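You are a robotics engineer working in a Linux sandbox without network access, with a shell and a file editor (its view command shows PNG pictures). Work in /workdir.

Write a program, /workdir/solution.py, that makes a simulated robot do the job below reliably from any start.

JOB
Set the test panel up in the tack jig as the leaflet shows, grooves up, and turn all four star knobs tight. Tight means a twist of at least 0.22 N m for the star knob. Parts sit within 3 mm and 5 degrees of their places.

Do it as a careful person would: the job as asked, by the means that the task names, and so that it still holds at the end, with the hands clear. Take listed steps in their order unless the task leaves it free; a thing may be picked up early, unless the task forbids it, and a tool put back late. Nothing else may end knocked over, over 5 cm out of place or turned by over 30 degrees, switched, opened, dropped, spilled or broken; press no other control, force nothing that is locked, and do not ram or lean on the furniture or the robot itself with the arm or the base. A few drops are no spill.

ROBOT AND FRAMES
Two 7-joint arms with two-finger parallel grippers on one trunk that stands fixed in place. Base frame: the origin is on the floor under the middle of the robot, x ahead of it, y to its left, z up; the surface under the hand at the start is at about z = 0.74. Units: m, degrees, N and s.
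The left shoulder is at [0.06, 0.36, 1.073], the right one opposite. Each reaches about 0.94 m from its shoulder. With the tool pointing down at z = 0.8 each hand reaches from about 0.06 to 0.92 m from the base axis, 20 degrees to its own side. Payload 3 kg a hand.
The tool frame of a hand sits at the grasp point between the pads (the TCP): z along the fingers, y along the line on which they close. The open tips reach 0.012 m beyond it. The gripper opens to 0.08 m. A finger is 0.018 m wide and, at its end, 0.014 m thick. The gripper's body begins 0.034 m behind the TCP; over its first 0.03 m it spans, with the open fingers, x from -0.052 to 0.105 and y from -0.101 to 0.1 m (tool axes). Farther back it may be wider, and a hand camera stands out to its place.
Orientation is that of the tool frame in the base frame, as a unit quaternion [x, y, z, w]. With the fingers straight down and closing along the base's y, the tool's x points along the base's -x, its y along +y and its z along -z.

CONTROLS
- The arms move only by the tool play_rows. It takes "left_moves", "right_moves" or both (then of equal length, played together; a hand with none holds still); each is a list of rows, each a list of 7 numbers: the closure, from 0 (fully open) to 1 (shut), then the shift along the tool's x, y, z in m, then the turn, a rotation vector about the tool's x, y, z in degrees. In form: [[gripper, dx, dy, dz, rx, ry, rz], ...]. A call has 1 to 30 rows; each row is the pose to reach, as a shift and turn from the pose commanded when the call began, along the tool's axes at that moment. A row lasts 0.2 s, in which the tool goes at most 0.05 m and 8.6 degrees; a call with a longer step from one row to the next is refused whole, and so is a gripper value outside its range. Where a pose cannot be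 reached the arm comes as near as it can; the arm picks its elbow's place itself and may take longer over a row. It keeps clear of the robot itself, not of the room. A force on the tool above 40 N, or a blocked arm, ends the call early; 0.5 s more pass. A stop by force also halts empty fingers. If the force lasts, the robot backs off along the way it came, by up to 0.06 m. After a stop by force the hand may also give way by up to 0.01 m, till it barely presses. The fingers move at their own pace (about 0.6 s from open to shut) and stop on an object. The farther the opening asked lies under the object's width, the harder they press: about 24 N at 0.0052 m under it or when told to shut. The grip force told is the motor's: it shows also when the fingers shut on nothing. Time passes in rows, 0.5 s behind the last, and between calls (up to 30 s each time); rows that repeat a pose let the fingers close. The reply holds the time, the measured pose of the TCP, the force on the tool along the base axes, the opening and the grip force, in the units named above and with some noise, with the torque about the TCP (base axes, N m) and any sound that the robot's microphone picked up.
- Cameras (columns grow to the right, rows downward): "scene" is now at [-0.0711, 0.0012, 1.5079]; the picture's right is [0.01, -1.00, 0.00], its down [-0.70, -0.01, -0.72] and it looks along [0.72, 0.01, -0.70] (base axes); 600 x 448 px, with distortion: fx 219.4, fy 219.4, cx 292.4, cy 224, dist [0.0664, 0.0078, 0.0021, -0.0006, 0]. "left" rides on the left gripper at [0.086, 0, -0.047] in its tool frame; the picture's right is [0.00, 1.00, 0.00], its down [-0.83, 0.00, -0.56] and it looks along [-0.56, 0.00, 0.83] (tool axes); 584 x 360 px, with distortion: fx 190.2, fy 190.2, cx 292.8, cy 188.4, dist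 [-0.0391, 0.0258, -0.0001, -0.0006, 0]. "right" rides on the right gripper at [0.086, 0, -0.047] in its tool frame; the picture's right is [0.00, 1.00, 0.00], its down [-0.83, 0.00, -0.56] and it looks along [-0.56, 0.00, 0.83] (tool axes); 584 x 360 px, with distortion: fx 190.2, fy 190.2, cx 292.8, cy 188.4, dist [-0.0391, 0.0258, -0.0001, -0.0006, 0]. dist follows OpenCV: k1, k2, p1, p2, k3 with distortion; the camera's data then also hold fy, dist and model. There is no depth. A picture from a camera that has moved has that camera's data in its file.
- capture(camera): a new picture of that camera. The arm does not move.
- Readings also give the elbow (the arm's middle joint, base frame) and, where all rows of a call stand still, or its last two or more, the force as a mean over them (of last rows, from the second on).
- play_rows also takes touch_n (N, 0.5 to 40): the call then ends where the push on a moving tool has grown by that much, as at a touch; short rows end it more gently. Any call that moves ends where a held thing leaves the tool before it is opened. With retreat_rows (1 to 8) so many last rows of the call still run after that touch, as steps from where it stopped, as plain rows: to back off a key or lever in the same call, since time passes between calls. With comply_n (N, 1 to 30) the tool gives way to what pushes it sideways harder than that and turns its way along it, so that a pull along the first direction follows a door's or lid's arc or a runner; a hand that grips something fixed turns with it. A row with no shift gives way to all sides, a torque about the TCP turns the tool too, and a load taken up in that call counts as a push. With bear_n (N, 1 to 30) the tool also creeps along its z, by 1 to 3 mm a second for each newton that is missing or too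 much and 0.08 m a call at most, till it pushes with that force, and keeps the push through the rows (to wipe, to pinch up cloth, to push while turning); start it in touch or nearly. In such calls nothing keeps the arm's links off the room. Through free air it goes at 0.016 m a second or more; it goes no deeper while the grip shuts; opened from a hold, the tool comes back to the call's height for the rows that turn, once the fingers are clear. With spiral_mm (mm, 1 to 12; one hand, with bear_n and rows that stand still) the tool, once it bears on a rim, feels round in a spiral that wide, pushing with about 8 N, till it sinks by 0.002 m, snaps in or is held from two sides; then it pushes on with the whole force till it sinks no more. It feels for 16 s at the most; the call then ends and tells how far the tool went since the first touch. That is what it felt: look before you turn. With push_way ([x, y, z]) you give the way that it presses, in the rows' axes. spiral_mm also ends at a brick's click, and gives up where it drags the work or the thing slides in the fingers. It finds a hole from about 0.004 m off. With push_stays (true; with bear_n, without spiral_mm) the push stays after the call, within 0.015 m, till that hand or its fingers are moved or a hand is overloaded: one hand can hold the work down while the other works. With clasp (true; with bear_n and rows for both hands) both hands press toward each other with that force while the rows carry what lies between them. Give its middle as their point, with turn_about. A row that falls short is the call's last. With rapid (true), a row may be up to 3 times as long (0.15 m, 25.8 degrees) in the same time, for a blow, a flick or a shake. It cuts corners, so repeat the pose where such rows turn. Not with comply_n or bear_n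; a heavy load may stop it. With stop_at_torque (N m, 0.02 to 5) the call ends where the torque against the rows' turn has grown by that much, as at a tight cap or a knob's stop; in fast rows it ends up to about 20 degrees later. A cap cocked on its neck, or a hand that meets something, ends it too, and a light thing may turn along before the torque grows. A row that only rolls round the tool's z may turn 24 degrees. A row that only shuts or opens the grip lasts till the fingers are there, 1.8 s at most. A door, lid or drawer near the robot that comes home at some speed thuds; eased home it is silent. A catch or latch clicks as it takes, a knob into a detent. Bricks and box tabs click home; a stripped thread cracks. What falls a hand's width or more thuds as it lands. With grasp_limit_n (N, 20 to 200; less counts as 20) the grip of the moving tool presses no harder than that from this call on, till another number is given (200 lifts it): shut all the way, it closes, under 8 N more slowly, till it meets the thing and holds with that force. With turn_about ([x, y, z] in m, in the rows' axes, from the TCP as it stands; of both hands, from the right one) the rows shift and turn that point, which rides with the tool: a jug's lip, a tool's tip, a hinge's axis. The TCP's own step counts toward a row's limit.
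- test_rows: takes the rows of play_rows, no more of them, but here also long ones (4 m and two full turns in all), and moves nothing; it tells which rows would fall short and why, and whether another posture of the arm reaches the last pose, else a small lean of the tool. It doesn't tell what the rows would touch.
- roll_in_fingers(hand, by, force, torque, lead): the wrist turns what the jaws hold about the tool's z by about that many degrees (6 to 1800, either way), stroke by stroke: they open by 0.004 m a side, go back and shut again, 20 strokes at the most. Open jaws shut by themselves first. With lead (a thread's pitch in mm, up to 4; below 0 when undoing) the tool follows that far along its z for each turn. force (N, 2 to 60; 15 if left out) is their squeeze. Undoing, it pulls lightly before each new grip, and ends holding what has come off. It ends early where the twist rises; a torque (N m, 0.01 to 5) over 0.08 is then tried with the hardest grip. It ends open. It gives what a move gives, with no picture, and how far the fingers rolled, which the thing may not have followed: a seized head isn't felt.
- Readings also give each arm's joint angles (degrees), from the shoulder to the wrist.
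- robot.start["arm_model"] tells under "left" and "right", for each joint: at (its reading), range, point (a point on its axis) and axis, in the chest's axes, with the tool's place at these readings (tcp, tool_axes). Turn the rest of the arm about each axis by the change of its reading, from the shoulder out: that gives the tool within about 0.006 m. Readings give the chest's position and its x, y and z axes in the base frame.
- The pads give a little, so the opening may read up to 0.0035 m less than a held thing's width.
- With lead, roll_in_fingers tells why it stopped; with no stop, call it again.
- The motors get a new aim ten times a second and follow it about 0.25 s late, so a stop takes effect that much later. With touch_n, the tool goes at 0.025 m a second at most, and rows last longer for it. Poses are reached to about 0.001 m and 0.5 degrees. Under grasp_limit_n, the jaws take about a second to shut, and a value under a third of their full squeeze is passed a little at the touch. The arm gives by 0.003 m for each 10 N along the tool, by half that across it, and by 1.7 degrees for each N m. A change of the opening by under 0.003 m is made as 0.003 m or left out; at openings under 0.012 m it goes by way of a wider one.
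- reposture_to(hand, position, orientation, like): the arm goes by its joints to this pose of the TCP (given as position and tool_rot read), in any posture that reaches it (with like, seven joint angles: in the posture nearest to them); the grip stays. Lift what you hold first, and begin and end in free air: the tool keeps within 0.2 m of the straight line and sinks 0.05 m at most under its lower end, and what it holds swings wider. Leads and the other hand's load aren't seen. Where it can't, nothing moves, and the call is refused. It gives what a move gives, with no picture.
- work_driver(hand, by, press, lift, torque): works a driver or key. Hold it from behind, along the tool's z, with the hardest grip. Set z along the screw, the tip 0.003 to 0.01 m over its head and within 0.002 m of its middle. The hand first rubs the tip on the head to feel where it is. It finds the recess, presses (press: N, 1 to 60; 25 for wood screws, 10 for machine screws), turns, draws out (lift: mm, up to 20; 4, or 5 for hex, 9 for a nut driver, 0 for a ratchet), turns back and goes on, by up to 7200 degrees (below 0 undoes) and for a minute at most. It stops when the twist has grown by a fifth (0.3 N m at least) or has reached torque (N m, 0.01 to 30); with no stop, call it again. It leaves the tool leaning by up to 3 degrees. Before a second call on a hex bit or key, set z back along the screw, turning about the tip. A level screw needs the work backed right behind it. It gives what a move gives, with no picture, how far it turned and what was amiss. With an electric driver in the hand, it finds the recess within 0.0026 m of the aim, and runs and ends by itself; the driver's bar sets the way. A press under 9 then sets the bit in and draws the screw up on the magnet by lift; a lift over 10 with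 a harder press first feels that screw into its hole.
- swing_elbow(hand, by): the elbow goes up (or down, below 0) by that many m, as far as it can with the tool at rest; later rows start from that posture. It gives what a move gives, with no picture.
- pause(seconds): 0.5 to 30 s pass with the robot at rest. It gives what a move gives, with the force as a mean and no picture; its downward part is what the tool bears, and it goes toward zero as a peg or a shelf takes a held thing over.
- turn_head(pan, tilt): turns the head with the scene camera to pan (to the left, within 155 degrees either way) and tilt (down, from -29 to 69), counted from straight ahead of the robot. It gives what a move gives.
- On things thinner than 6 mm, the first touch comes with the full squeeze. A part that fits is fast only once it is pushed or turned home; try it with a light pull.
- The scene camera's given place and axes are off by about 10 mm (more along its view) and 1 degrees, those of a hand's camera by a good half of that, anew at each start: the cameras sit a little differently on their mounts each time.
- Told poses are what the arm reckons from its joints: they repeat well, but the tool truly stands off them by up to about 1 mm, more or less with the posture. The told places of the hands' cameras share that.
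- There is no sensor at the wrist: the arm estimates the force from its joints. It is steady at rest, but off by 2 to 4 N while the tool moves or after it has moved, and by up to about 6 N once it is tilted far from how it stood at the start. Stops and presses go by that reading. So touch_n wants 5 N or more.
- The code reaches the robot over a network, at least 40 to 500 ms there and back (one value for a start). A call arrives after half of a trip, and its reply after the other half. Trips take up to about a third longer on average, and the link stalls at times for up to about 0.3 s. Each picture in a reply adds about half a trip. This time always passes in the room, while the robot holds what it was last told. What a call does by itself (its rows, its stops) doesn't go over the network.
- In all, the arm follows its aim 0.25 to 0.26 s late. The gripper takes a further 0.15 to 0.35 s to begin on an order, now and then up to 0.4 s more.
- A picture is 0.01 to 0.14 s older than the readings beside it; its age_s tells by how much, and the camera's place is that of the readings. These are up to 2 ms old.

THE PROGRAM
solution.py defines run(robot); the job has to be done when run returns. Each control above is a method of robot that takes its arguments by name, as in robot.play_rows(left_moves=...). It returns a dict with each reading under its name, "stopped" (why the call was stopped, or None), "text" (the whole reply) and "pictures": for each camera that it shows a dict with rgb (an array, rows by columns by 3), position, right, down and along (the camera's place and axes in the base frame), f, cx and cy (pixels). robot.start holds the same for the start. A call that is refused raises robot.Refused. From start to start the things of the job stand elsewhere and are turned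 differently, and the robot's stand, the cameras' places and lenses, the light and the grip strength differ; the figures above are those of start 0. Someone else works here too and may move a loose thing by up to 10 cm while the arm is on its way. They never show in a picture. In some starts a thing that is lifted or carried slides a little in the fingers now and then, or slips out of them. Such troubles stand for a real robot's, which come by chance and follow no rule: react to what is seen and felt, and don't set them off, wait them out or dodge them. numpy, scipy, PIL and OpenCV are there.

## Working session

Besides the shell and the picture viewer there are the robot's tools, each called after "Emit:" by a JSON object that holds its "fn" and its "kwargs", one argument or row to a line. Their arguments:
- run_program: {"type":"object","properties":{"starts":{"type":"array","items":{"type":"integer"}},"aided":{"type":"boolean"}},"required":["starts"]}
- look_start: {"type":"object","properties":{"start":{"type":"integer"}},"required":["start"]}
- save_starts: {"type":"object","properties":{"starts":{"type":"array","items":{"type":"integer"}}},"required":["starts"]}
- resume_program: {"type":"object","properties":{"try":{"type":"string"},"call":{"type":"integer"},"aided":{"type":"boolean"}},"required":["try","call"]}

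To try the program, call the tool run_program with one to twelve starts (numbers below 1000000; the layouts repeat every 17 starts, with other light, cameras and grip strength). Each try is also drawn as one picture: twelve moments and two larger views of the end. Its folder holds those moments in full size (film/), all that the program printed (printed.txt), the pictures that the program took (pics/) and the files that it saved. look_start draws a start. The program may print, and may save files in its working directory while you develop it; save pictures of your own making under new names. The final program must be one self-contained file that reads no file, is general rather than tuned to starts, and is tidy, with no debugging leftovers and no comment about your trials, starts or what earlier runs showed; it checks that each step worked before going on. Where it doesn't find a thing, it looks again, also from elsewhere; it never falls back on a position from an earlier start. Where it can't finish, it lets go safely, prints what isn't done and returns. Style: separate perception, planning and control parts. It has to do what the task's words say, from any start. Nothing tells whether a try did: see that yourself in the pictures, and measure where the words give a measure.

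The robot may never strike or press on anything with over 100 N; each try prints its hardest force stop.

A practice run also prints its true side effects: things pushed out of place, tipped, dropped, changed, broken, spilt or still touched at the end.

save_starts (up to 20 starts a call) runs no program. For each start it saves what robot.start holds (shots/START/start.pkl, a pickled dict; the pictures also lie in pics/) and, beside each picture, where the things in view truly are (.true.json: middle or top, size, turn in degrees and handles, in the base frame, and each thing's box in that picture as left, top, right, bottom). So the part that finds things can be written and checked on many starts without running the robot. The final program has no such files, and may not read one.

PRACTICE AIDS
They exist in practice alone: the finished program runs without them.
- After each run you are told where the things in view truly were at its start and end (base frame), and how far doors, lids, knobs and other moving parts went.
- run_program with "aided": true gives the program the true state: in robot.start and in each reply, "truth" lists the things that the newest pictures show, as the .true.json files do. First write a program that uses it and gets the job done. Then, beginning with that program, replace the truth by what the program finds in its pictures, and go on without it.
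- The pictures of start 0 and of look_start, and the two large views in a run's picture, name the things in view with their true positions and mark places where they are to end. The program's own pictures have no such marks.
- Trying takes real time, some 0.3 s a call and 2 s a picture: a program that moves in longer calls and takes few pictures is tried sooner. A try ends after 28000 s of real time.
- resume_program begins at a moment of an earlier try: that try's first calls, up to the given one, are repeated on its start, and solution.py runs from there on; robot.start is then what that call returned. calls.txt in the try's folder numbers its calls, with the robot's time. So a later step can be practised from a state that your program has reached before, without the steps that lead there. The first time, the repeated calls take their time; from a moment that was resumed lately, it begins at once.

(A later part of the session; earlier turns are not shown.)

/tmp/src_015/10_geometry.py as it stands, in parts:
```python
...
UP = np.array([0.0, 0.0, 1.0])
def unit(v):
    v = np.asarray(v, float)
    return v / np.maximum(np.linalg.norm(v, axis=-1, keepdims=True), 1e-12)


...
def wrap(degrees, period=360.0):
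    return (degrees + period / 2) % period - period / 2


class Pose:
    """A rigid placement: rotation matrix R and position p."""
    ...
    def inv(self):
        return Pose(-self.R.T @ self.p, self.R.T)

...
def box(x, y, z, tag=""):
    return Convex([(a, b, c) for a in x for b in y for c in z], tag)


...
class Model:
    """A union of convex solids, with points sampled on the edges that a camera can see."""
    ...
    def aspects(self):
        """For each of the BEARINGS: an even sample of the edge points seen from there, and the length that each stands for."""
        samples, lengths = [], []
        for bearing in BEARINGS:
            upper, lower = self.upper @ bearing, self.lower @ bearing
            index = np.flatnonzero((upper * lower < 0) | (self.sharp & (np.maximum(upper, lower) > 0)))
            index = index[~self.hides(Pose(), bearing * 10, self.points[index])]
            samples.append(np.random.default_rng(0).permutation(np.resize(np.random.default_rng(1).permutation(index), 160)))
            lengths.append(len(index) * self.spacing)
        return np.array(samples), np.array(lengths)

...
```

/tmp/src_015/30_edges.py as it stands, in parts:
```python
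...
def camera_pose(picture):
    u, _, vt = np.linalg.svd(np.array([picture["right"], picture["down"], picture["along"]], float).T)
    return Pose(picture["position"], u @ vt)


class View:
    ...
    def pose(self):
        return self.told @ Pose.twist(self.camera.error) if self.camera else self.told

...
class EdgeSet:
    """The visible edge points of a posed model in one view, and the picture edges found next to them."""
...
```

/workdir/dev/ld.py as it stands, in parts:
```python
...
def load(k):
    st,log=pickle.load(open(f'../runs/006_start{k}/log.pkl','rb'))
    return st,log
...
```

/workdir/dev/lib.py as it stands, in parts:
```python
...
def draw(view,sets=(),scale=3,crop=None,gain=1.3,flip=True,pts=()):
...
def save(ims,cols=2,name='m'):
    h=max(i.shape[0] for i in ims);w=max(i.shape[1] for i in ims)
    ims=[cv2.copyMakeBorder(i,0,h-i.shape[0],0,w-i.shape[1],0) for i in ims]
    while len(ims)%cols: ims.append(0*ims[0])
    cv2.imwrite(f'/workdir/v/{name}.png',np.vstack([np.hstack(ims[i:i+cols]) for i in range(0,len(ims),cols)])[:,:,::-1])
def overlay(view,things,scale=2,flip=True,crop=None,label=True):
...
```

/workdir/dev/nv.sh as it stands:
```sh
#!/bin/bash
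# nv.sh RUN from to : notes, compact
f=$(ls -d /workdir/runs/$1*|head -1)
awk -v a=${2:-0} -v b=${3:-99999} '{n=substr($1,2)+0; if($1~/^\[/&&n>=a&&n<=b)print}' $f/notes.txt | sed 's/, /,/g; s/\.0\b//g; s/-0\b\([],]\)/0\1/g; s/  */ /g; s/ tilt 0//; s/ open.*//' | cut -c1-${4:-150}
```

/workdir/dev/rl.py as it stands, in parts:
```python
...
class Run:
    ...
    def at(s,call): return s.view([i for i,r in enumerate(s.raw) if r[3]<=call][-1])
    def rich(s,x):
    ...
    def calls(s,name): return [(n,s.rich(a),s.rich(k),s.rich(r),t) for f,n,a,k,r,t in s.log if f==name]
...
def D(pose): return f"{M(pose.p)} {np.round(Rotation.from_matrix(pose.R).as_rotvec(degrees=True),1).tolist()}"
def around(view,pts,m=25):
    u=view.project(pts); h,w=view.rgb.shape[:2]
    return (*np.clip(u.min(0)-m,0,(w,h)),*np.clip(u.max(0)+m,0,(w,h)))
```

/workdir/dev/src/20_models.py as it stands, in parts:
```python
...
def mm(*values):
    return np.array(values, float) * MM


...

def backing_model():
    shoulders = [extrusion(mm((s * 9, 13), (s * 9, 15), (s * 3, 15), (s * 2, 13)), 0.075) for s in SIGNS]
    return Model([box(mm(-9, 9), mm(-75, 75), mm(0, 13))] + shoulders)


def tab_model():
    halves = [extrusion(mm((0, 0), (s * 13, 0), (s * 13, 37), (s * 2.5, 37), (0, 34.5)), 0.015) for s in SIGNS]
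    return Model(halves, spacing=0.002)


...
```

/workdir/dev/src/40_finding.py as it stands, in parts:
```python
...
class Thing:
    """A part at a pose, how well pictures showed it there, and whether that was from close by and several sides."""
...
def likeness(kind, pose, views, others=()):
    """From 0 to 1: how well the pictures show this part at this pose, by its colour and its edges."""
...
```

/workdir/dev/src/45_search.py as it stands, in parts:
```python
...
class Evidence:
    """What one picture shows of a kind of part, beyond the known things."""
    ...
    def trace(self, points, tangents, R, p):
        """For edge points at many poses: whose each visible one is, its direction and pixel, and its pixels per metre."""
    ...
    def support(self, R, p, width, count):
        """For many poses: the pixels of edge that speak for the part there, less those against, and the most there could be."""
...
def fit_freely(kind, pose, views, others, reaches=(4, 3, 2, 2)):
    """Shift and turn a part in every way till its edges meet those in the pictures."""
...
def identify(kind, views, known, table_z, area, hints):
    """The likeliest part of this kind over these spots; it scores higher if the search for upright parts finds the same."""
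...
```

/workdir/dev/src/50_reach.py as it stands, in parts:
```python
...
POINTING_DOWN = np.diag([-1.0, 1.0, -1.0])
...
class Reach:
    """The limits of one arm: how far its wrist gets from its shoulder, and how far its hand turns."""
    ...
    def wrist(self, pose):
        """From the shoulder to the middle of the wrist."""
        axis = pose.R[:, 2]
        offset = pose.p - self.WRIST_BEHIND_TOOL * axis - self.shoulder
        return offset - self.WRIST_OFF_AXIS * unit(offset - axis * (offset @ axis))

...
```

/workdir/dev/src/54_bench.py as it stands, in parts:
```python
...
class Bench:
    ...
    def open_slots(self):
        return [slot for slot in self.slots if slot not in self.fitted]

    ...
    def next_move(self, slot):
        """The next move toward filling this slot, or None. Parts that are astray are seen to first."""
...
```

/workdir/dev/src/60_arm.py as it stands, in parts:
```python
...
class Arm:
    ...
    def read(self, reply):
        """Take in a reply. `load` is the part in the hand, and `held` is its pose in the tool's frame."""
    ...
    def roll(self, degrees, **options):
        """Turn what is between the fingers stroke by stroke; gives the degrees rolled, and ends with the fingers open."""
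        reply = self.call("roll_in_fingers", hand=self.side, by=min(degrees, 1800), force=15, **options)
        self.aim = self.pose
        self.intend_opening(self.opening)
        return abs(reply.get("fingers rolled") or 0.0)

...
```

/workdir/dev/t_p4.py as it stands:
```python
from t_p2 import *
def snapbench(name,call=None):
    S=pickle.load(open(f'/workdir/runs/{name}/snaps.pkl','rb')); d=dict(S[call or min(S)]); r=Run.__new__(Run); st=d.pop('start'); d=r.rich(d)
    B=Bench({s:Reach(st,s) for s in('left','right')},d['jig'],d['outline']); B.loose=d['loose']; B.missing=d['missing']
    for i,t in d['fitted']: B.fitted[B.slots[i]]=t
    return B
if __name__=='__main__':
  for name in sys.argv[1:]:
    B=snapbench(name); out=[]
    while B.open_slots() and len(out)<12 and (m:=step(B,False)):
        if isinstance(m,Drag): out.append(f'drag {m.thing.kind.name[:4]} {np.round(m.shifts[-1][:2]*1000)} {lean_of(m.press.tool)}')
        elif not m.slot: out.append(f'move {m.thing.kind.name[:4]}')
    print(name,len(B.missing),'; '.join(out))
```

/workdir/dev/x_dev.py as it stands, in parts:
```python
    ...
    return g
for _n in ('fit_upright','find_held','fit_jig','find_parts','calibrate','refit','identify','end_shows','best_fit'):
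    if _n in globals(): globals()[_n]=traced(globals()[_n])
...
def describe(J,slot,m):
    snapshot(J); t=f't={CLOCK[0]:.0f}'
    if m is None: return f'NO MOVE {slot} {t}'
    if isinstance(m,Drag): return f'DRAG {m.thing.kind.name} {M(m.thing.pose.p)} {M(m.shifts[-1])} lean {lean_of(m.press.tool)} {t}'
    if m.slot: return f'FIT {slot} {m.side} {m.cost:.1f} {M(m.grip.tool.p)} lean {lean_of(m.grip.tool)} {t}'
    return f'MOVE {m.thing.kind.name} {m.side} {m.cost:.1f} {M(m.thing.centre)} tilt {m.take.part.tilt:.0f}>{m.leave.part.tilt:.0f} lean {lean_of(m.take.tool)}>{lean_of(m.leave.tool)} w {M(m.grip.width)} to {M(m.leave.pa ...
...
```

```bash
cd /workdir/dev; cat > t_k1.py <<'EOF'
from rl import *
import re
def joints(reach,pose):
    a=pose.R[:,2]; off=pose.p-0.207*a-reach.shoulder; f=unit(reach.wrist(pose))
    for _ in range(4):
        u=unit(f-a*(f@a)); w=off-0.088*u; d=np.linalg.norm(w)
        e=np.arcsin(w[2]/d)-np.arccos(min((d*d+0.3928**2-0.3266**2)/(2*d*0.3928),1))-np.radians(12.1)
        h=unit(w*(1,1,0)); f=h*np.cos(e)+UP*np.sin(e)
    x,y,z=f@pose.R; c=np.mean(reach.ROLL_RANGE)
    up=UP*np.cos(e)-h*np.sin(e); side=np.cross(UP,h)
    return np.degrees(np.arctan2(-a@side,-a@up)),np.degrees(np.arccos(z)),c+wrap(-reach.sign*np.degrees(np.arctan2(y,-x))-c)
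if __name__=='__main__':
  rows=[]
  for d in sorted(glob.glob('/workdir/runs/018_*')):
    r=Run(os.path.basename(d)); S=pickle.load(open(d+'/snaps.pkl','rb')); st=S[min(S)]['start']; reach={s:Reach(st,s) for s in('left','right')}
    T={int(m[1]):(m[2],float(m[3]),float(m[4])) for l in open(d+'/trace.txt') if (m:=re.match(r'\[(\d+)\] \S+ \S+ (\w+) .*j4=(\S+) j7=(\S+)',l))}
    for p,c,o,n in r.raw:
        if c and n-1 in T:
            side,j4,j7=T[n-1]; tool=camera_pose(p)@Pose(c[0][1],c[0][2]).inv()
            j=joints(reach[side],tool); rows.append((int(d[-2:]),n,side=='left',round(Pose(R=tool.R@POINTING_DOWN).tilt),j4,j7,reach[side].roll(tool)-j7,j[2]-j7,j[0],j[1]))
  R=np.array(rows,float); R[:,6:8]=wrap(R[:,6:8]); np.set_printoptions(suppress=True,linewidth=150)
  for lo,hi in((0,5),(5,15),(15,25),(25,35),(35,45),(45,70)):
    k=(R[:,3]>=lo)&(R[:,3]<hi); print(lo,k.sum(),'old',np.percentile(abs(R[k,6]),[50,90,100]).round(),'new',np.percentile(abs(R[k,7]),[50,90,100]).round(),'j6min',R[k,9].min().round())
  print(R[(abs(R[:,7])>12)|(R[:,3]>=40)].round()[:45])
EOF
python t_k1.py
```

```text
0 355 old [ 6. 15. 31.] new [ 6. 15. 31.] j6min 26.0
5 424 old [ 6. 17. 32.] new [ 5. 16. 31.] j6min 16.0
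15 283 old [  8.  35. 155.] new [  6.  35. 157.] j6min 3.0
25 44 old [ 9. 21. 26.] new [ 5. 11. 22.] j6min 5.0
35 5 old [27. 53. 63.] new [27. 76. 89.] j6min 7.0
45 8 old [18. 50. 79.] new [19. 43. 43.] j6min 11.0
[[  27.   13.    1.    0.   86. -141.  -16.  -16.   -0.   54.]
 [  27.   28.    0.    0.   74. -137.  -15.  -15.    0.   59.]
 [  27.   61.    1.   20.  130. -150.  -30.  -30.   -0.    7.]
 [  27.   92.    1.   10.   82. -141.  -19.  -18.   -5.   35.]
 [  27.   98.    1.   10.   84. -142.  -18.  -17.   -5.   39.]
 [  27.  122.    0.   10.   69. -137.  -15.  -14.    6.   42.]
 [  27.  128.    0.   10.   70. -138.  -14.  -14.    6.   46.]
 [  27.  182.    1.   24.   86. -142.  -20.  -16.  -13.   19.]
 [  27.  234.    1.   20.  121. -153.  -27.  -27.   -0.   11.]
 [  27.  281.    1.   20.  122. -152.  -28.  -28.    1.   11.]
 [  27.  337.    0.    8.   74. -123.  -15.  -14.    7.   45.]
 [  27.  342.    0.    8.   75. -125.  -14.  -14.    7.   47.]
 [  27.  367.    0.    8.   93. -126.  -20.  -18.    7.   35.]
 [  27.  372.    0.    8.   93. -127.  -19.  -17.    7.   38.]
 [  27.  412.    0.   30.   92. -160.  -21.  -21.   -1.    5.]
 [  27.  432.    1.    8.   63.  -39.  -15.  -15.    8.   55.]
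 [  27.  438.    1.    8.   66.  -37.  -13.  -13.    7.   53.]
 [  27.  542.    0.   20.  129. -148.  -32.  -32.    1.    8.]
 [  27.  799.    0.   20.   85. -157.  -23.  -23.   -0.   31.]
 [  27.  807.    1.    0.   77.  -74.  -16.  -16.    0.   59.]
 [  27.  809.    1.   20.   95. -148.  -32.  -31.   -0.   26.]
 [  28.   13.    1.    0.   87. -141.  -17.  -17.    0.   54.]
 [  28.   28.    0.    0.   74. -136.  -15.  -15.    0.   59.]
 [  28.   46.    1.   20.  146. -149.  -31.  -70.   30.    6.]
 [  28.   88.    1.   20.  138. -148.  -31.  -33.    1.    4.]
 [  28.  110.    1.   10.   82.  -94.  -16.  -14.  -12.   47.]
 [  28.  116.    1.   10.   82. -140.  -20.  -19.   -5.   36.]
 [  28.  121.    1.   10.   84. -141.  -19.  -18.   -5.   39.]
 [  28.  123.    1.   10.   65. -105.  -13.  -12.  -10.   54.]
 [  28.  145.    0.   10.   69. -136.  -16.  -15.    6.   42.]
 [  28.  150.    0.   10.   70. -137.  -15.  -15.    6.   45.]
 [  28.  258.    0.    8.   74. -122.  -16.  -15.    7.   44.]
 [  28.  263.    0.    8.   74. -123.  -15.  -14.    7.   47.]
 [  28.  289.    0.    8.   93. -126.  -19.  -17.    7.   35.]
 [  28.  294.    0.    8.   93. -127.  -18.  -16.    8.   38.]
 [  28.  401.    0.    8.   91.  -50.   15.   14.   -7.   39.]
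 [  28.  643.    0.   20.   84. -153.  -27.  -27.    0.   31.]
 [  28.  651.    1.    0.   77.  -76.  -14.  -14.   -0.   59.]
 [  28.  653.    1.   20.   95. -150.  -30.  -30.    0.   26.]
 [  29.   13.    1.    0.   89. -142.  -17.  -17.    0.   53.]
 [  29.   28.    0.    0.   72. -136.  -14.  -14.    1.   59.]
 [  29.   61.    1.   20.  132. -153.  -27.  -27.    1.    7.]
 [  29.   75.    1.   20.  130. -153.  -27.  -27.   -0.    7.]
 [  29.   85.    1.   20.  118. -154.  -26.  -26.   -0.   13.]
 [  29.   99.    1.   20.  134. -157.  -24.  -24.    2.    6.]]
```

```bash
cd /workdir/dev; cat > t_k2.py <<'EOF'
from t_p4 import *
from t_k1 import joints
for call in (129,155,173,193):
    B=snapbench('018_start30',call); S=pickle.load(open('/workdir/runs/018_start30/snaps.pkl','rb'))[call]
    for s in B.reaches: B.reaches[s].failed=[Pose(x[1],x[2]) for x in S['failed'][s]]
    t=time.time(); m=B.next_move(B.open_slots()[0]); print(describe(None,m),round(time.time()-t)); r=B.reaches[m.side]
    for st in (m.take,m.leave): print('  ',np.round(joints(r,st.tool)),round(r.roll(st.tool)),st.tool.R[:,2].round(2))
EOF
python t_k2.py; grep -h "40 N\|force on the tool went\|above" /workdir/runs/018_start30/trace.txt | cut -c1-260 | head
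```

```text
MOVE run-off tab right 3.6 [563.1, -226.7, 752.3] tilt 90>15 lean -20>55 w 30.0 to [794.5, -430.2, 742.7] 1
   [   4.   50. -185.] -187 [-0.31 -0.14 -0.94]
   [-164.   15.   13.] 14 [ 0.82 -0.   -0.57]
MOVE run-off tab left 2.9 [563.3, -227.0, 752.3] tilt 90>15 lean -20>55 w 30.0 to [615.6, 320.0, 742.7] 0
   [-26.  49.  94.] 92 [ 0.31  0.14 -0.94]
   [-128.   42.  -18.] -54 [ 0.71  0.41 -0.57]
MOVE run-off tab left 3.4 [624.3, 310.1, 752.3] tilt 90>90 lean -30>45 w 37.0 to [615.7, 338.5, 757.2] 2
   [  82.   21. -122.] -83 [ 0.32 -0.38 -0.87]
   [-172.   22.   -4.] -18 [ 0.71 -0.   -0.71]
MOVE run-off tab left 3.0 [610.1, 320.0, 754.3] tilt 90>15 lean -20>55 w 26.0 to [615.6, 320.0, 743.2] 1
   [-38.  34. 130.] 113 [ 0.    0.34 -0.94]
   [-128.   42.  -18.] -54 [ 0.71  0.41 -0.57]
[58] t=155.5 play_rows left n=2 {} p=[776.8, 49.7, 789.1] F=[0.4, -0.1, -0.1] T=[-0.11, 0.0, 0.01] open=0.0 grip=0.0 j4=80.9 j7=-45.2 stop=stopped in row 2 (left hand): the force on the tool passed its limit at 40 N (the readings are from after the stop); the 
```

```bash
cd /workdir/dev; cat > t_g4.py <<'EOF'
from rl import *
import sys
r=Run(sys.argv[1]); n,a,k,res,t=[c for c in r.calls('identify') if c[0]==int(sys.argv[2])][int(sys.argv[3]) if len(sys.argv)>3 else 0]
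kind,views,known,z,area,hints=a; others=[o.body for o in known]
ev=[Evidence(v,kind,known,z) for v in views]
def merit(p):
    m=np.sum([e.support(p.R[None],p.p[None],1.0,160) for e in ev],axis=0); return m[:,0].round()
print('found',D(res.pose),merit(res.pose),likeness(kind,res.pose,views,others))
for h in hints:
    f=fit_freely(kind,h,views,others); print('hint',D(h),merit(h),round(likeness(kind,h,views,others),2),'free',D(f),merit(f))
print([x for x in t if x['name']==kind.name])
ims=[]
for v in views:
    c=around(v,res.pose(kind.model.corners),15); s=3 if kind.is_long else 5
    ims.append(draw(v,[EdgeSet(v,kind.model,res.pose,others)],scale=s,crop=c))
save(ims,2)
EOF
python t_g4.py 018_start30 53
```

```text
found [787.3, 50.7, 778.8] [149.0, -0.6, -100.0] [ 767. 3075.] 0.3629472310724288
hint [782.1, 49.6, 773.1] [-0.2, 0.2, -0.0] [ 236. 3798.] 0.24 free [782.1, 50.6, 774.5] [0.3, -0.7, -0.2] [ 240. 3816.]
hint [782.3, 49.8, 759.3] [0.0, 0.0, -0.1] [ 666. 3474.] 0.63 free [782.5, 49.8, 759.6] [0.0, -1.9, -0.2] [ 673. 3502.]
hint [728.3, 49.8, 759.3] [0.0, 0.0, -0.1] [-1099.  3551.] 0.0 free [729.6, 50.8, 757.4] [-0.7, -8.4, 0.0] [-1078.  3490.]
[{'name': 'backing bar', 'centre': [0.782, 0.05, 0.767], 'size': [0.15, 0.018, 0.015], 'yaw': 90.0, 'tilt': 0, 'foot_top_z': [0.76, 0.775]}, {'name': 'backing bar', 'centre': [0.632, 0.362, 0.747], 'size': [0.15, 0.018, 0.015], 'yaw': -83.0, 'tilt': 0, 'foot_top_z': [0.74, 0.755]}]
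```

View /workdir/v/m.png

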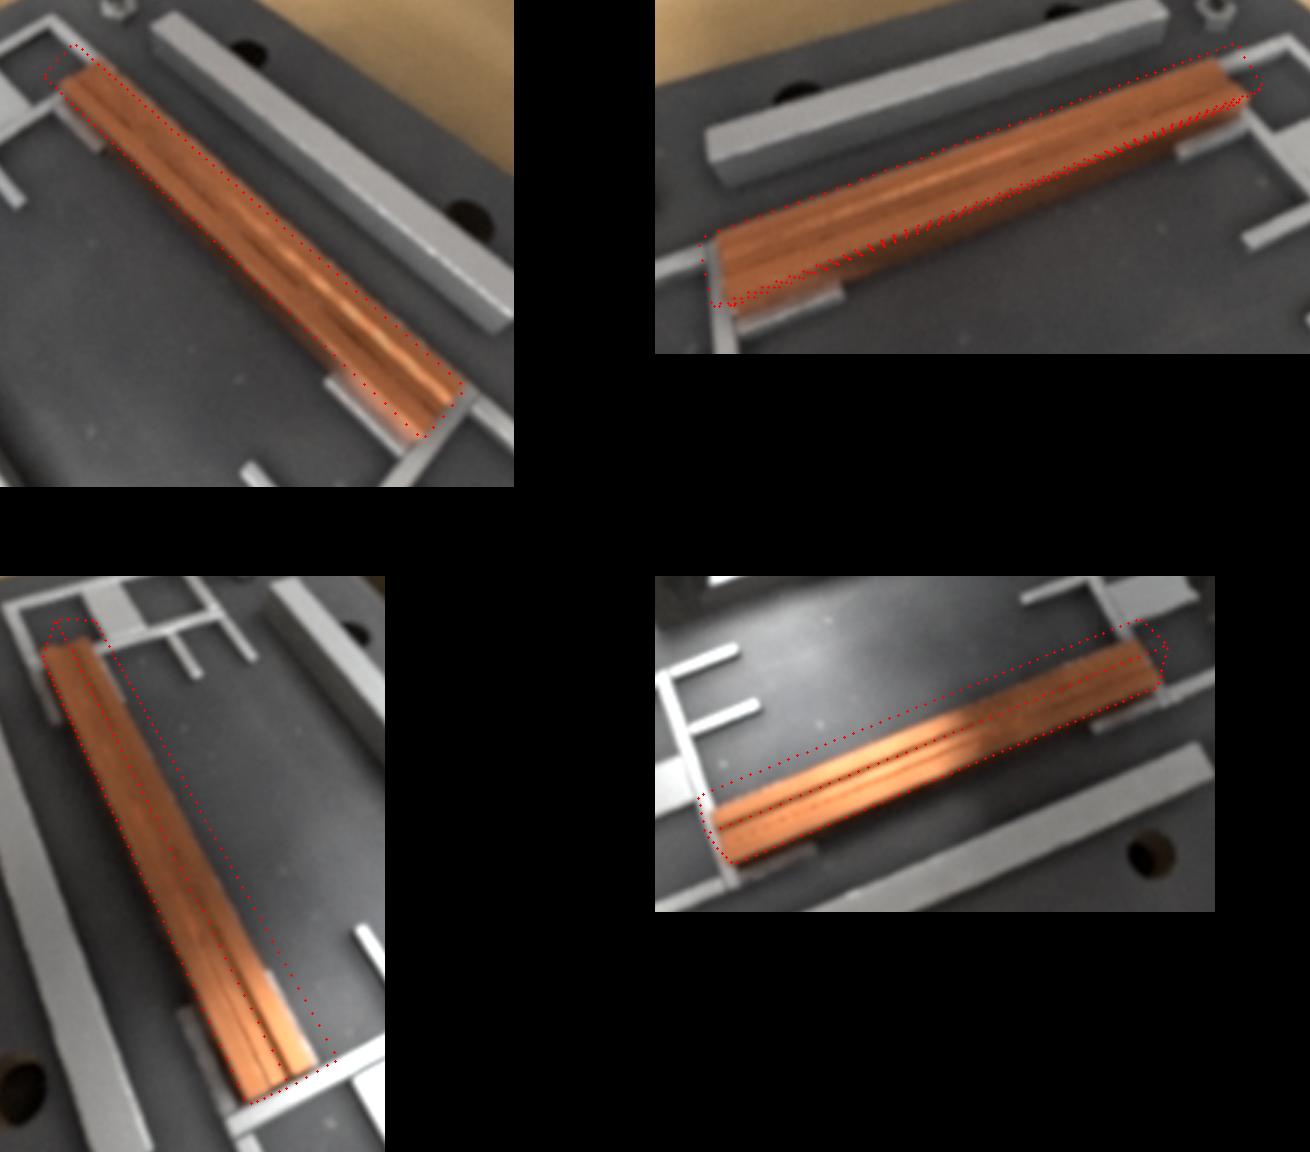

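```bash
cd /workdir/dev; cat > t_id.py <<'EOF'
# re-run logged identify calls and compare with the truth
from rl import *
import sys,time
from multiprocessing import Pool
def err(res,t):
    c=[x for x in t if x['name']==res.kind.name]
    if not c: return None
    x=min(c,key=lambda x:np.linalg.norm(x['centre']-res.centre)); tl=res.pose.tilt
    return round(np.linalg.norm(x['centre']-res.centre)*1e3,1),x['tilt'],round(tl)
def job(name):
    r=Run(name); out=[]
    for i,(n,a,k,res,t) in enumerate(r.calls('identify')):
        if len(sys.argv)>2 and not any(w in a[0].name for w in sys.argv[2:]): continue
        f=identify(*a); e0,e1=err(res,t),err(f,t)
        ok=lambda e:e and e[0]<3.5 and abs(e[1]-e[2])<10
        out.append((name,n,a[0].name,ok(e0),ok(e1),round(res.score,2),round(f.score,2),e0,e1))
    return out
if __name__=='__main__':
    names=[os.path.basename(d) for d in sorted(glob.glob('/workdir/runs/'+sys.argv[1]))]
    with Pool(2) as p: R=sum(p.map(job,names,1),[])
    print(len(R),'ok before',sum(bool(x[3]) for x in R),'now',sum(bool(x[4]) for x in R))
    for x in R:
        if not(x[3] and x[4]) or x[6]<0.22: print(*x)
EOF
python - <<'EOF'
p='src/20_models.py'; s=open(p).read()
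a=s.index("def backing_model"); b=s.index("def tab_model")
s=s[:a]+'''def backing_model():
    return Model([box(mm(-9, 9), mm(-75, 75), mm(0, 15))])


'''+s[b:]
open(p,'w').write(s)
p='src/10_geometry.py'; s=open(p).read()
s=s.replace("index = np.flatnonzero((upper * lower < 0) | (self.sharp & (np.maximum(upper, lower) > 0)))","index = np.flatnonzero((upper * lower < 0) | (self.sharp & (np.minimum(upper, lower) > 0.1)))")
open(p,'w').write(s)
EOF
export OMP_NUM_THREADS=1 OPENBLAS_NUM_THREADS=1; time timeout 570 python t_id.py '018_*'
```

```text
68 ok before 45 now 49
018_start27 542 star knob False False 0.4 0.39 (np.float64(398.3), 0, 0) (np.float64(398.3), 0, 0)
018_start30 53 backing bar False True 0.24 0.34 (np.float64(9.1), 0, 112) (np.float64(0.4), 0, 0)
018_start30 213 run-off tab False True 0.42 0.45 (np.float64(7.3), 0, 21) (np.float64(0.6), 0, 0)
018_start30 224 run-off tab False False 0.44 0.44 (np.float64(3.9), 0, 7) (np.float64(3.9), 0, 7)
018_start30 235 run-off tab False False 0.45 0.4 (np.float64(6.5), 0, 12) (np.float64(8.7), 0, 28)
018_start30 246 run-off tab False False 0.44 0.43 (np.float64(7.7), 0, 25) (np.float64(8.1), 0, 26)
018_start30 257 run-off tab False False 0.43 0.43 (np.float64(7.7), 0, 25) (np.float64(7.7), 0, 25)
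018_start30 268 run-off tab False True 0.45 0.52 (np.float64(7.7), 0, 25) (np.float64(2.6), 0, 0)
018_start30 312 run-off tab False True 0.47 0.52 (np.float64(6.5), 0, 21) (np.float64(2.6), 0, 0)
018_start32 428 star knob False False 0.39 0.38 (np.float64(373.5), 0, 180) (np.float64(373.5), 0, 180)
018_start32 436 star knob False False 0.35 0.33 (np.float64(373.5), 0, 180) (np.float64(373.5), 0, 180)
018_start32 436 star knob False False 0.23 0.23 (np.float64(121.6), 0, 0) (np.float64(121.6), 0, 0)
018_start32 445 star knob False False 0.24 0.23 (np.float64(121.6), 0, 0) (np.float64(121.6), 0, 0)
018_start32 453 stop pin True True 0.2 0.2 (np.float64(0.9), 0, 0) (np.float64(0.9), 0, 0)
018_start32 473 star knob False False 0.33 0.32 (np.float64(228.0), 0, 90) (np.float64(228.0), 0, 90)
018_start32 494 star knob False False 0.4 0.39 (np.float64(229.5), 0, 0) (np.float64(229.5), 0, 0)
018_start32 510 star knob False False 0.41 0.39 (np.float64(257.6), 0, 180) (np.float64(257.6), 0, 180)
018_start32 518 star knob False False 0.35 0.34 (np.float64(257.6), 0, 180) (np.float64(257.6), 0, 180)
018_start32 538 star knob False False 0.35 0.35 (np.float64(228.7), 0, 90) (np.float64(228.7), 0, 90)
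018_start32 559 star knob False False 0.41 0.4 (np.float64(228.8), 0, 0) (np.float64(228.8), 0, 0)
018_start35 406 star knob False False 0.45 0.42 (np.float64(513.0), 0, 0) (np.float64(513.0), 0, 0)
018_start35 414 star knob False False 0.45 0.44 (np.float64(512.6), 0, 0) (np.float64(512.6), 0, 0)
018_start38 370 star knob False False 0.18 0.16 (np.float64(326.1), 0, 0) (np.float64(326.1), 0, 0)
018_start38 378 star knob False False 0.19 0.17 (np.float64(326.1), 0, 0) (np.float64(326.1), 0, 0)
real	3m10.592s
user	5m56.723s
sys	0m6.249s
```

```bash
cd /workdir/dev; ./nv.sh 018_start29 50 130 150 | grep -v "review\|lower"
```

```text
[50] sits the far backing bar 1 0.9 [-0.3,-0.9,0] [0,0,0] true [0,0,-0.5] yaw 0
[50] FIT the near backing bar left 0.8 [0,0.7,15.9] lean 10 t=110
[53] sight 0.74 [-0.6,0.1,0] [0,0,0.1] true [0.4,-0.2,0.2] yaw -0.5
[59] SETBACK the fingers didn't get down beside the backing bar
[67] search backing bar [639.6,348.2,746.8] at [648.4,399.9,746.8] 0 0.41 true [0.6,-0.9,0.2] yaw 0.5
[75] closer [648.4,399.6,746.8] 0 0.63 true [0.6,-0.6,0.2] yaw 0.5
[75] FIT the near backing bar left 0.1 [0,0.7,15.9] lean 10 t=173
[77] sight 0.55 [0.2,-0.1,0] [0,0,0] true [0.7,-0.7,0.2] yaw 0.4
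[83] SETBACK the backing bar slipped out of the fingers
[91] search backing bar [703.4,302.6,805.8] at [635.1,340.2,748.3] 90 0.38 true [0.9,-0.2,0.7] yaw -0.4 tilt 90
[99] closer [635.4,340.2,748.3] 90 0.5 true [0.6,-0.2,0.7] yaw -0.4 tilt 90
[99] MOVE backing bar left 1.1 [635.4,340.2,748.3] tilt 90>90 lean 0>0 w 15 to [636.9,319.9,748.3] t=241
[109] slide [-1.5 0.4 -1. 0. ] 0.52
[109] held [0.9,0.6,0] [0,0,0] true [0.4,-0.3,0.5] yaw -0.3 tilt 90
[110] set down 0
[120] search backing bar [629.8,320.1,748.3] at [629.8,320.1,748.3] 90 0.49 true [-0.8,-0.1,0.7] yaw -0.2 tilt 90
[120] MOVE backing bar left 0.8 [629.8,320.1,748.3] tilt 90>90 lean 0>0 w 15 to [636.9,319.9,748.3] t=304
[129] slide [-0.5 0.4 0. 0. ] 0.52
[129] held [0,0.6,0] [0,0,0] true [0.5,0.2,-0.1] yaw -0.3 tilt 90
[130] set down 0.3
```

```bash
cd /workdir/dev; cat > t_s1.py <<'EOF'
import glob,re,os,numpy as np
for d in sorted(glob.glob('/workdir/runs/01[5678]_*')):
    if not os.path.exists(d+'/trace.txt'): continue
    rows=[]
    for l in open(d+'/trace.txt'):
        m=re.match(r'\[(\d+)\] t=(\S+) (\S+) (\w+) n=(\d+) (\{.*\}) p=\[(.*?)\].* open=(\S+) grip=(\S+) .*stop=(.*)',l)
        if m: rows.append((int(m[1]),float(m[2]),np.array(eval(m[7])),float(m[8]),float(m[9]),m[10],m[3]))
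    cur=None; out=[]; n=0; tot=0
    for i,(c,t,p,o,g,s,ctl) in enumerate(rows):
        held=g>12 and o>0.008 and 'left the' not in s
        if held and cur is None: cur=(t,p,o,i,0)
        elif cur is not None:
            path=cur[4]+np.linalg.norm(p-rows[i-1][2]); cur=cur[:4]+(path,)
            if not held:
                if 'left the' in s: out.append(f'{cur[2]*1e3:.0f}w {t-cur[0]:.0f}s {path:.0f}mm up{p[2]-cur[1][2]:.0f} call+{i-cur[3]}')
                if path>40: n+=1; tot+=t-cur[0]
                cur=None
    if out: print(d[14:],n,round(tot/max(n,1)),out)
EOF
python t_s1.py
```

```text
015_start13 7 7 ['18w 2s 20mm up20 call+1']
017_start17 30 14 ['30w 5s 202mm up65 call+2', '22w 4s 87mm up75 call+2']
018_start27 24 34 ['18w 2s 20mm up20 call+1', '22w 66s 948mm up14 call+31']
018_start29 12 9 ['18w 4s 138mm up59 call+2']
018_start30 7 18 ['18w 12s 419mm up34 call+3', '30w 4s 51mm up50 call+2', '30w 12s 570mm up25 call+3']
018_start31 25 28 ['30w 4s 83mm up36 call+2', '30w 10s 410mm up35 call+3', '22w 3s 81mm up66 call+2']
018_start32 28 26 ['30w 8s 188mm up53 call+2', '34w 4s 143mm up56 call+2']
```

```bash
cd /workdir/dev; grep -n "SETBACK" /workdir/runs/018_start{27,28,32,38}/notes.txt | sed 's/.*start//' ; ./nv.sh 018_start27 195 232 140 | grep -v review;  ./nv.sh 018_start28 36 100 140 | grep -v review
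```

```text
27/notes.txt:9:[59] SETBACK the backing bar slipped out of the fingers
27/notes.txt:83:[226] SETBACK the far sill plank doesn't go in
27/notes.txt:103:[273] SETBACK the far sill plank doesn't go in
27/notes.txt:213:[534] SETBACK the near right star knob doesn't go in
28/notes.txt:3:[44] SETBACK the backing bar isn't between the pads as it should be
28/notes.txt:18:[86] SETBACK the backing bar isn't between the pads as it should be
32/notes.txt:18:[80] SETBACK the run-off tab slipped out of the fingers
32/notes.txt:160:[420] SETBACK the star knob came off its stud
32/notes.txt:212:[502] SETBACK the star knob slipped out of the fingers
38/notes.txt:95:[263] SETBACK the clamp bar isn't where it was
38/notes.txt:137:[362] SETBACK the star knob came off its stud
38/notes.txt:175:[423] SETBACK the near left star knob doesn't go in
[195] firm [0.9,-0.2,10.3] [ 1.1 -0.3 -2.8]
[198] lower [-0.2,0.2,10.2] [ 1. 0.9 -1.1]
[199] firm [-0.1,-0.2,10.2] [ 0.7 -0.1 -1.8]
[202] lower [0,0.1,10.5] [ 1. -0.1 -1.7]
[203] firm [0.6,0.1,10.3] [ 0.5 1.4 -0.5]
[206] lower [-0.2,0.2,10.4] [ 0.8 -1.6 -2.2]
[207] firm [-0.7,0,10.4] [ 1.5 0.1 -1.9]
[210] lower [1,0.4,10.2] [ 1.6 0.2 -1.5]
[211] firm [0.5,0.3,10.3] [ 1.6 -0.2 -1.8]
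[214] lower [0.1,0.5,9.6] [ 0.5 -0.6 -2.5]
[215] firm [0,0.7,9.5] [ 0.7 0. -1.6]
[218] lower [0.3,0,10.8] [ 0.7 -0.8 -2.7]
[219] firm [-0.2,-0.2,10.8] [ 1.7 -0.3 -0.8]
[222] slide [ 0. -0.4 -1. 9. ] 0.29
[222] held [1.2,-0.2,0.8] [0,9,0] true [-0.4,1.7,0.6] yaw 0.2 tilt 7
[223] set down -0.3
[226] SETBACK the far sill plank doesn't go in
[37] sight 0.75 [-0.6,0.9,0] [0,0,0.1] true [-1.4,0.8,0.3] yaw 0.4
[44] SETBACK the backing bar isn't between the pads as it should be
[52] search backing bar [561.4,289.3,746.7] at [559.5,219.8,746.7] 0 0.45 true [-0.5,0.2,0.3] yaw 0.3
[60] closer [559.9,220,746.7] 0 0.44 true [-0.9,0,0.3] yaw 0.2
[60] FIT the far backing bar left 0.4 [0,1.1,16.5] lean 16 t=138
[62] sight 0.69 [0.1,0,0] [0,0,0] true [-0.8,0,0.3] yaw 0.2
[69] slide [-1. 0.8 1. 0. ] 0.3
[69] held [-1.1,0.8,-0.3] [0,0,0] true [0.3,0.1,0.5] yaw 0.5
[71] lower [0.1,-0.2,4.1] [-1.3 0.9 -3.4]
[72] firm [1,-0.8,4.6] [-1.9 0.1 -0.4]
[73] spiral [-1.5,0.9,-0.7] [-3.1 -0.1 -0.7] : it sank and bears again,or is
[76] sits the far backing bar 1 0.92 [0,0.2,0] [0,0,0.1] true [0,0,-0.5] yaw 0
[76] FIT the near backing bar left 0.1 [0,0.7,15.9] lean 10 t=183
[79] sight 0.66 [0.8,1,0] [0,0,0] true [-0.8,0.9,0.3] yaw 0.4
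[86] SETBACK the backing bar isn't between the pads as it should be
[94] search backing bar [608.9,381.1,746.7] at [609.7,381.3,746.7] 0 0.43 true [-0.7,-0.3,0.3] yaw 0.8
[94] FIT the near backing bar left 0.2 [0,0.7,15.9] lean 10 t=223
[96] sight 0.86 [-0.5,0.2,0] [0,0,-0.1] true [-0.2,-0.6,0.3] yaw 0.8
```

```bash
cd /workdir/dev; ./nv.sh 018_start27 160 194 140 | grep -v review; ./nv.sh 018_start27 227 300 140 | grep -v "review\|firm"; cat > t_v.py <<'EOF'
# t_v.py RUN scale cols call.. : the pictures taken at or before these calls, with overlay of traced results
from rl import *
import sys
r=Run(sys.argv[1]); ims=[]
for c in map(int,sys.argv[4:]):
    v=r.at(c); th=[]
    for f,n,a,k,res,t in r.log:
        if n==v.call:
            a=r.rich(a); res=r.rich(res)
            if f=='find_held': th.append(Thing(a[0],v.tool@res))
            elif f=='end_shows': th.append(a[0])
            elif isinstance(res,Thing): th.append(res)
    im=overlay(v,th,int(sys.argv[2]),label=False); cv2.putText(im,str(v.call),(5,15),0,.5,(255,255,0)); ims.append(im)
save(ims,int(sys.argv[3]))
EOF
python t_v.py 018_start27 1 2 192 222 236 246; cp /workdir/v/m.png /workdir/v/m1.png;  python t_v.py 018_start28 2 1 83; cp /workdir/v/m.png /workdir/v/m2.png
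```

```text
[160] sight 0.65 [0.5,0.1,0] [0,0,0] true [-0.2,-0.5,0.1] yaw 0
[168] slide [-1. -0.8 0. 0. ] 0.1
[168] held [-0.6,-0.6,-0.1] [0,0,0] true [-0.7,0.1,0] yaw -0.1
[170] lower [0.1,-0.3,-0.7] [-1. -0.7 -0.1]
[172] slide [0.2,-0.2,-0.6] [-0.5 -0.9 -3. ]
[175] sits the near sill plank 1 0.79 [-1.5,0,0] [0,0,0.3] true [1.5,0,0] yaw 0
[175] DRAG sill plank [898.3,307.2,739.9] [-83.5,-9.2,0] lean 24 t=389
[177] sight 0.74 [-0.7,0.3,0] [0,0,0] true [0.4,0.6,0.1] yaw -0.3
[182] dragged 0.74 [-5.1,0.2,0] [0,0,-0.1]
[182] FIT the far sill plank left 1.3 [14,1.4,38.5] lean 22 t=405
[185] sight 0.65 [1.1,-0.3,0] [0,0,0.1] true [-0.6,-0.1,0.1] yaw -0.3
[192] slide [-1. -0.4 2. 0. ] 0.17
[192] held [-1.5,-0.4,-0.6] [0,0,0] true [-0.6,-0.8,0.2] yaw -0.2
[194] lower [-0.3,0.1,10.2] [ 0.6 -0.1 -0.6]
[234] search sill plank [691.2,378.3,758.9] at [690.9,380.1,758.9] 0 0.59 true [0.1,-0.1,0.1] yaw 0.1
[234] FIT the far sill plank left 1.4 [14,1,38] lean 16 t=515
[237] sight 0.65 [0.5,-0.1,0] [0,0,0.1] true [-0.4,-0.1,0.1] yaw 0.1
[243] slide [-1. -0.4 -3. 0. ] 0.19
[243] held [2.2,-0.5,0.6] [0,0,0] true [-0.3,2.7,0.2] yaw -0.4
[245] lower [0.1,0.1,10.8] [ 1. -1. -0.1]
[249] lower [-0.5,0,10.8] [-0.5 -0.6 -2.9]
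[253] lower [0.1,0.1,10.7] [ 0.8 0.6 -1.9]
[257] lower [-0.4,0.1,10.8] [ 1.6 0. -1.1]
[261] lower [-0.9,0.2,10.8] [ 1.3 0.6 -1.4]
[265] lower [-0.3,0.3,10.9] [ 1.6 0. -1.3]
[269] lower [-0.2,-0.3,10.5] [ 1.4 1.2 -1.7]
[273] SETBACK the far sill plank doesn't go in
[281] search sill plank [688.3,379.9,773.2] at [694,372.3,758.9] 0 0.57 true [0,-0.3,0.1] yaw 0.3
[281] FIT the far sill plank left 1.5 [14,1.8,38.8] lean 28 t=625
[284] sight 0.67 [0.7,0.3,0] [0,0,0] true [-0.7,-0.6,0.1] yaw 0.3
[291] slide [-1. -0.8 1. 0. ] 0.17
[291] held [-1,-0.7,-0.5] [0,0,0] true [-0.6,-0.3,-0.3] yaw -0.3
[293] lower [0.3,0,-0.4] [ 0.4 0.6 -1.1]
[295] slide [-0.1,0.2,-0.2] [ 1.6 -0.2 -2.3]
[298] sits the far sill plank 1 0.61 [0.3,-1,0] [0,0,0.3] true [-0.5,-1,0] yaw 0
[298] MOVE stop pin right 0 [770.8,-145.4,769.4]>0 lean 8>8 w 22 to [585.1,50,739.9] t=672
```

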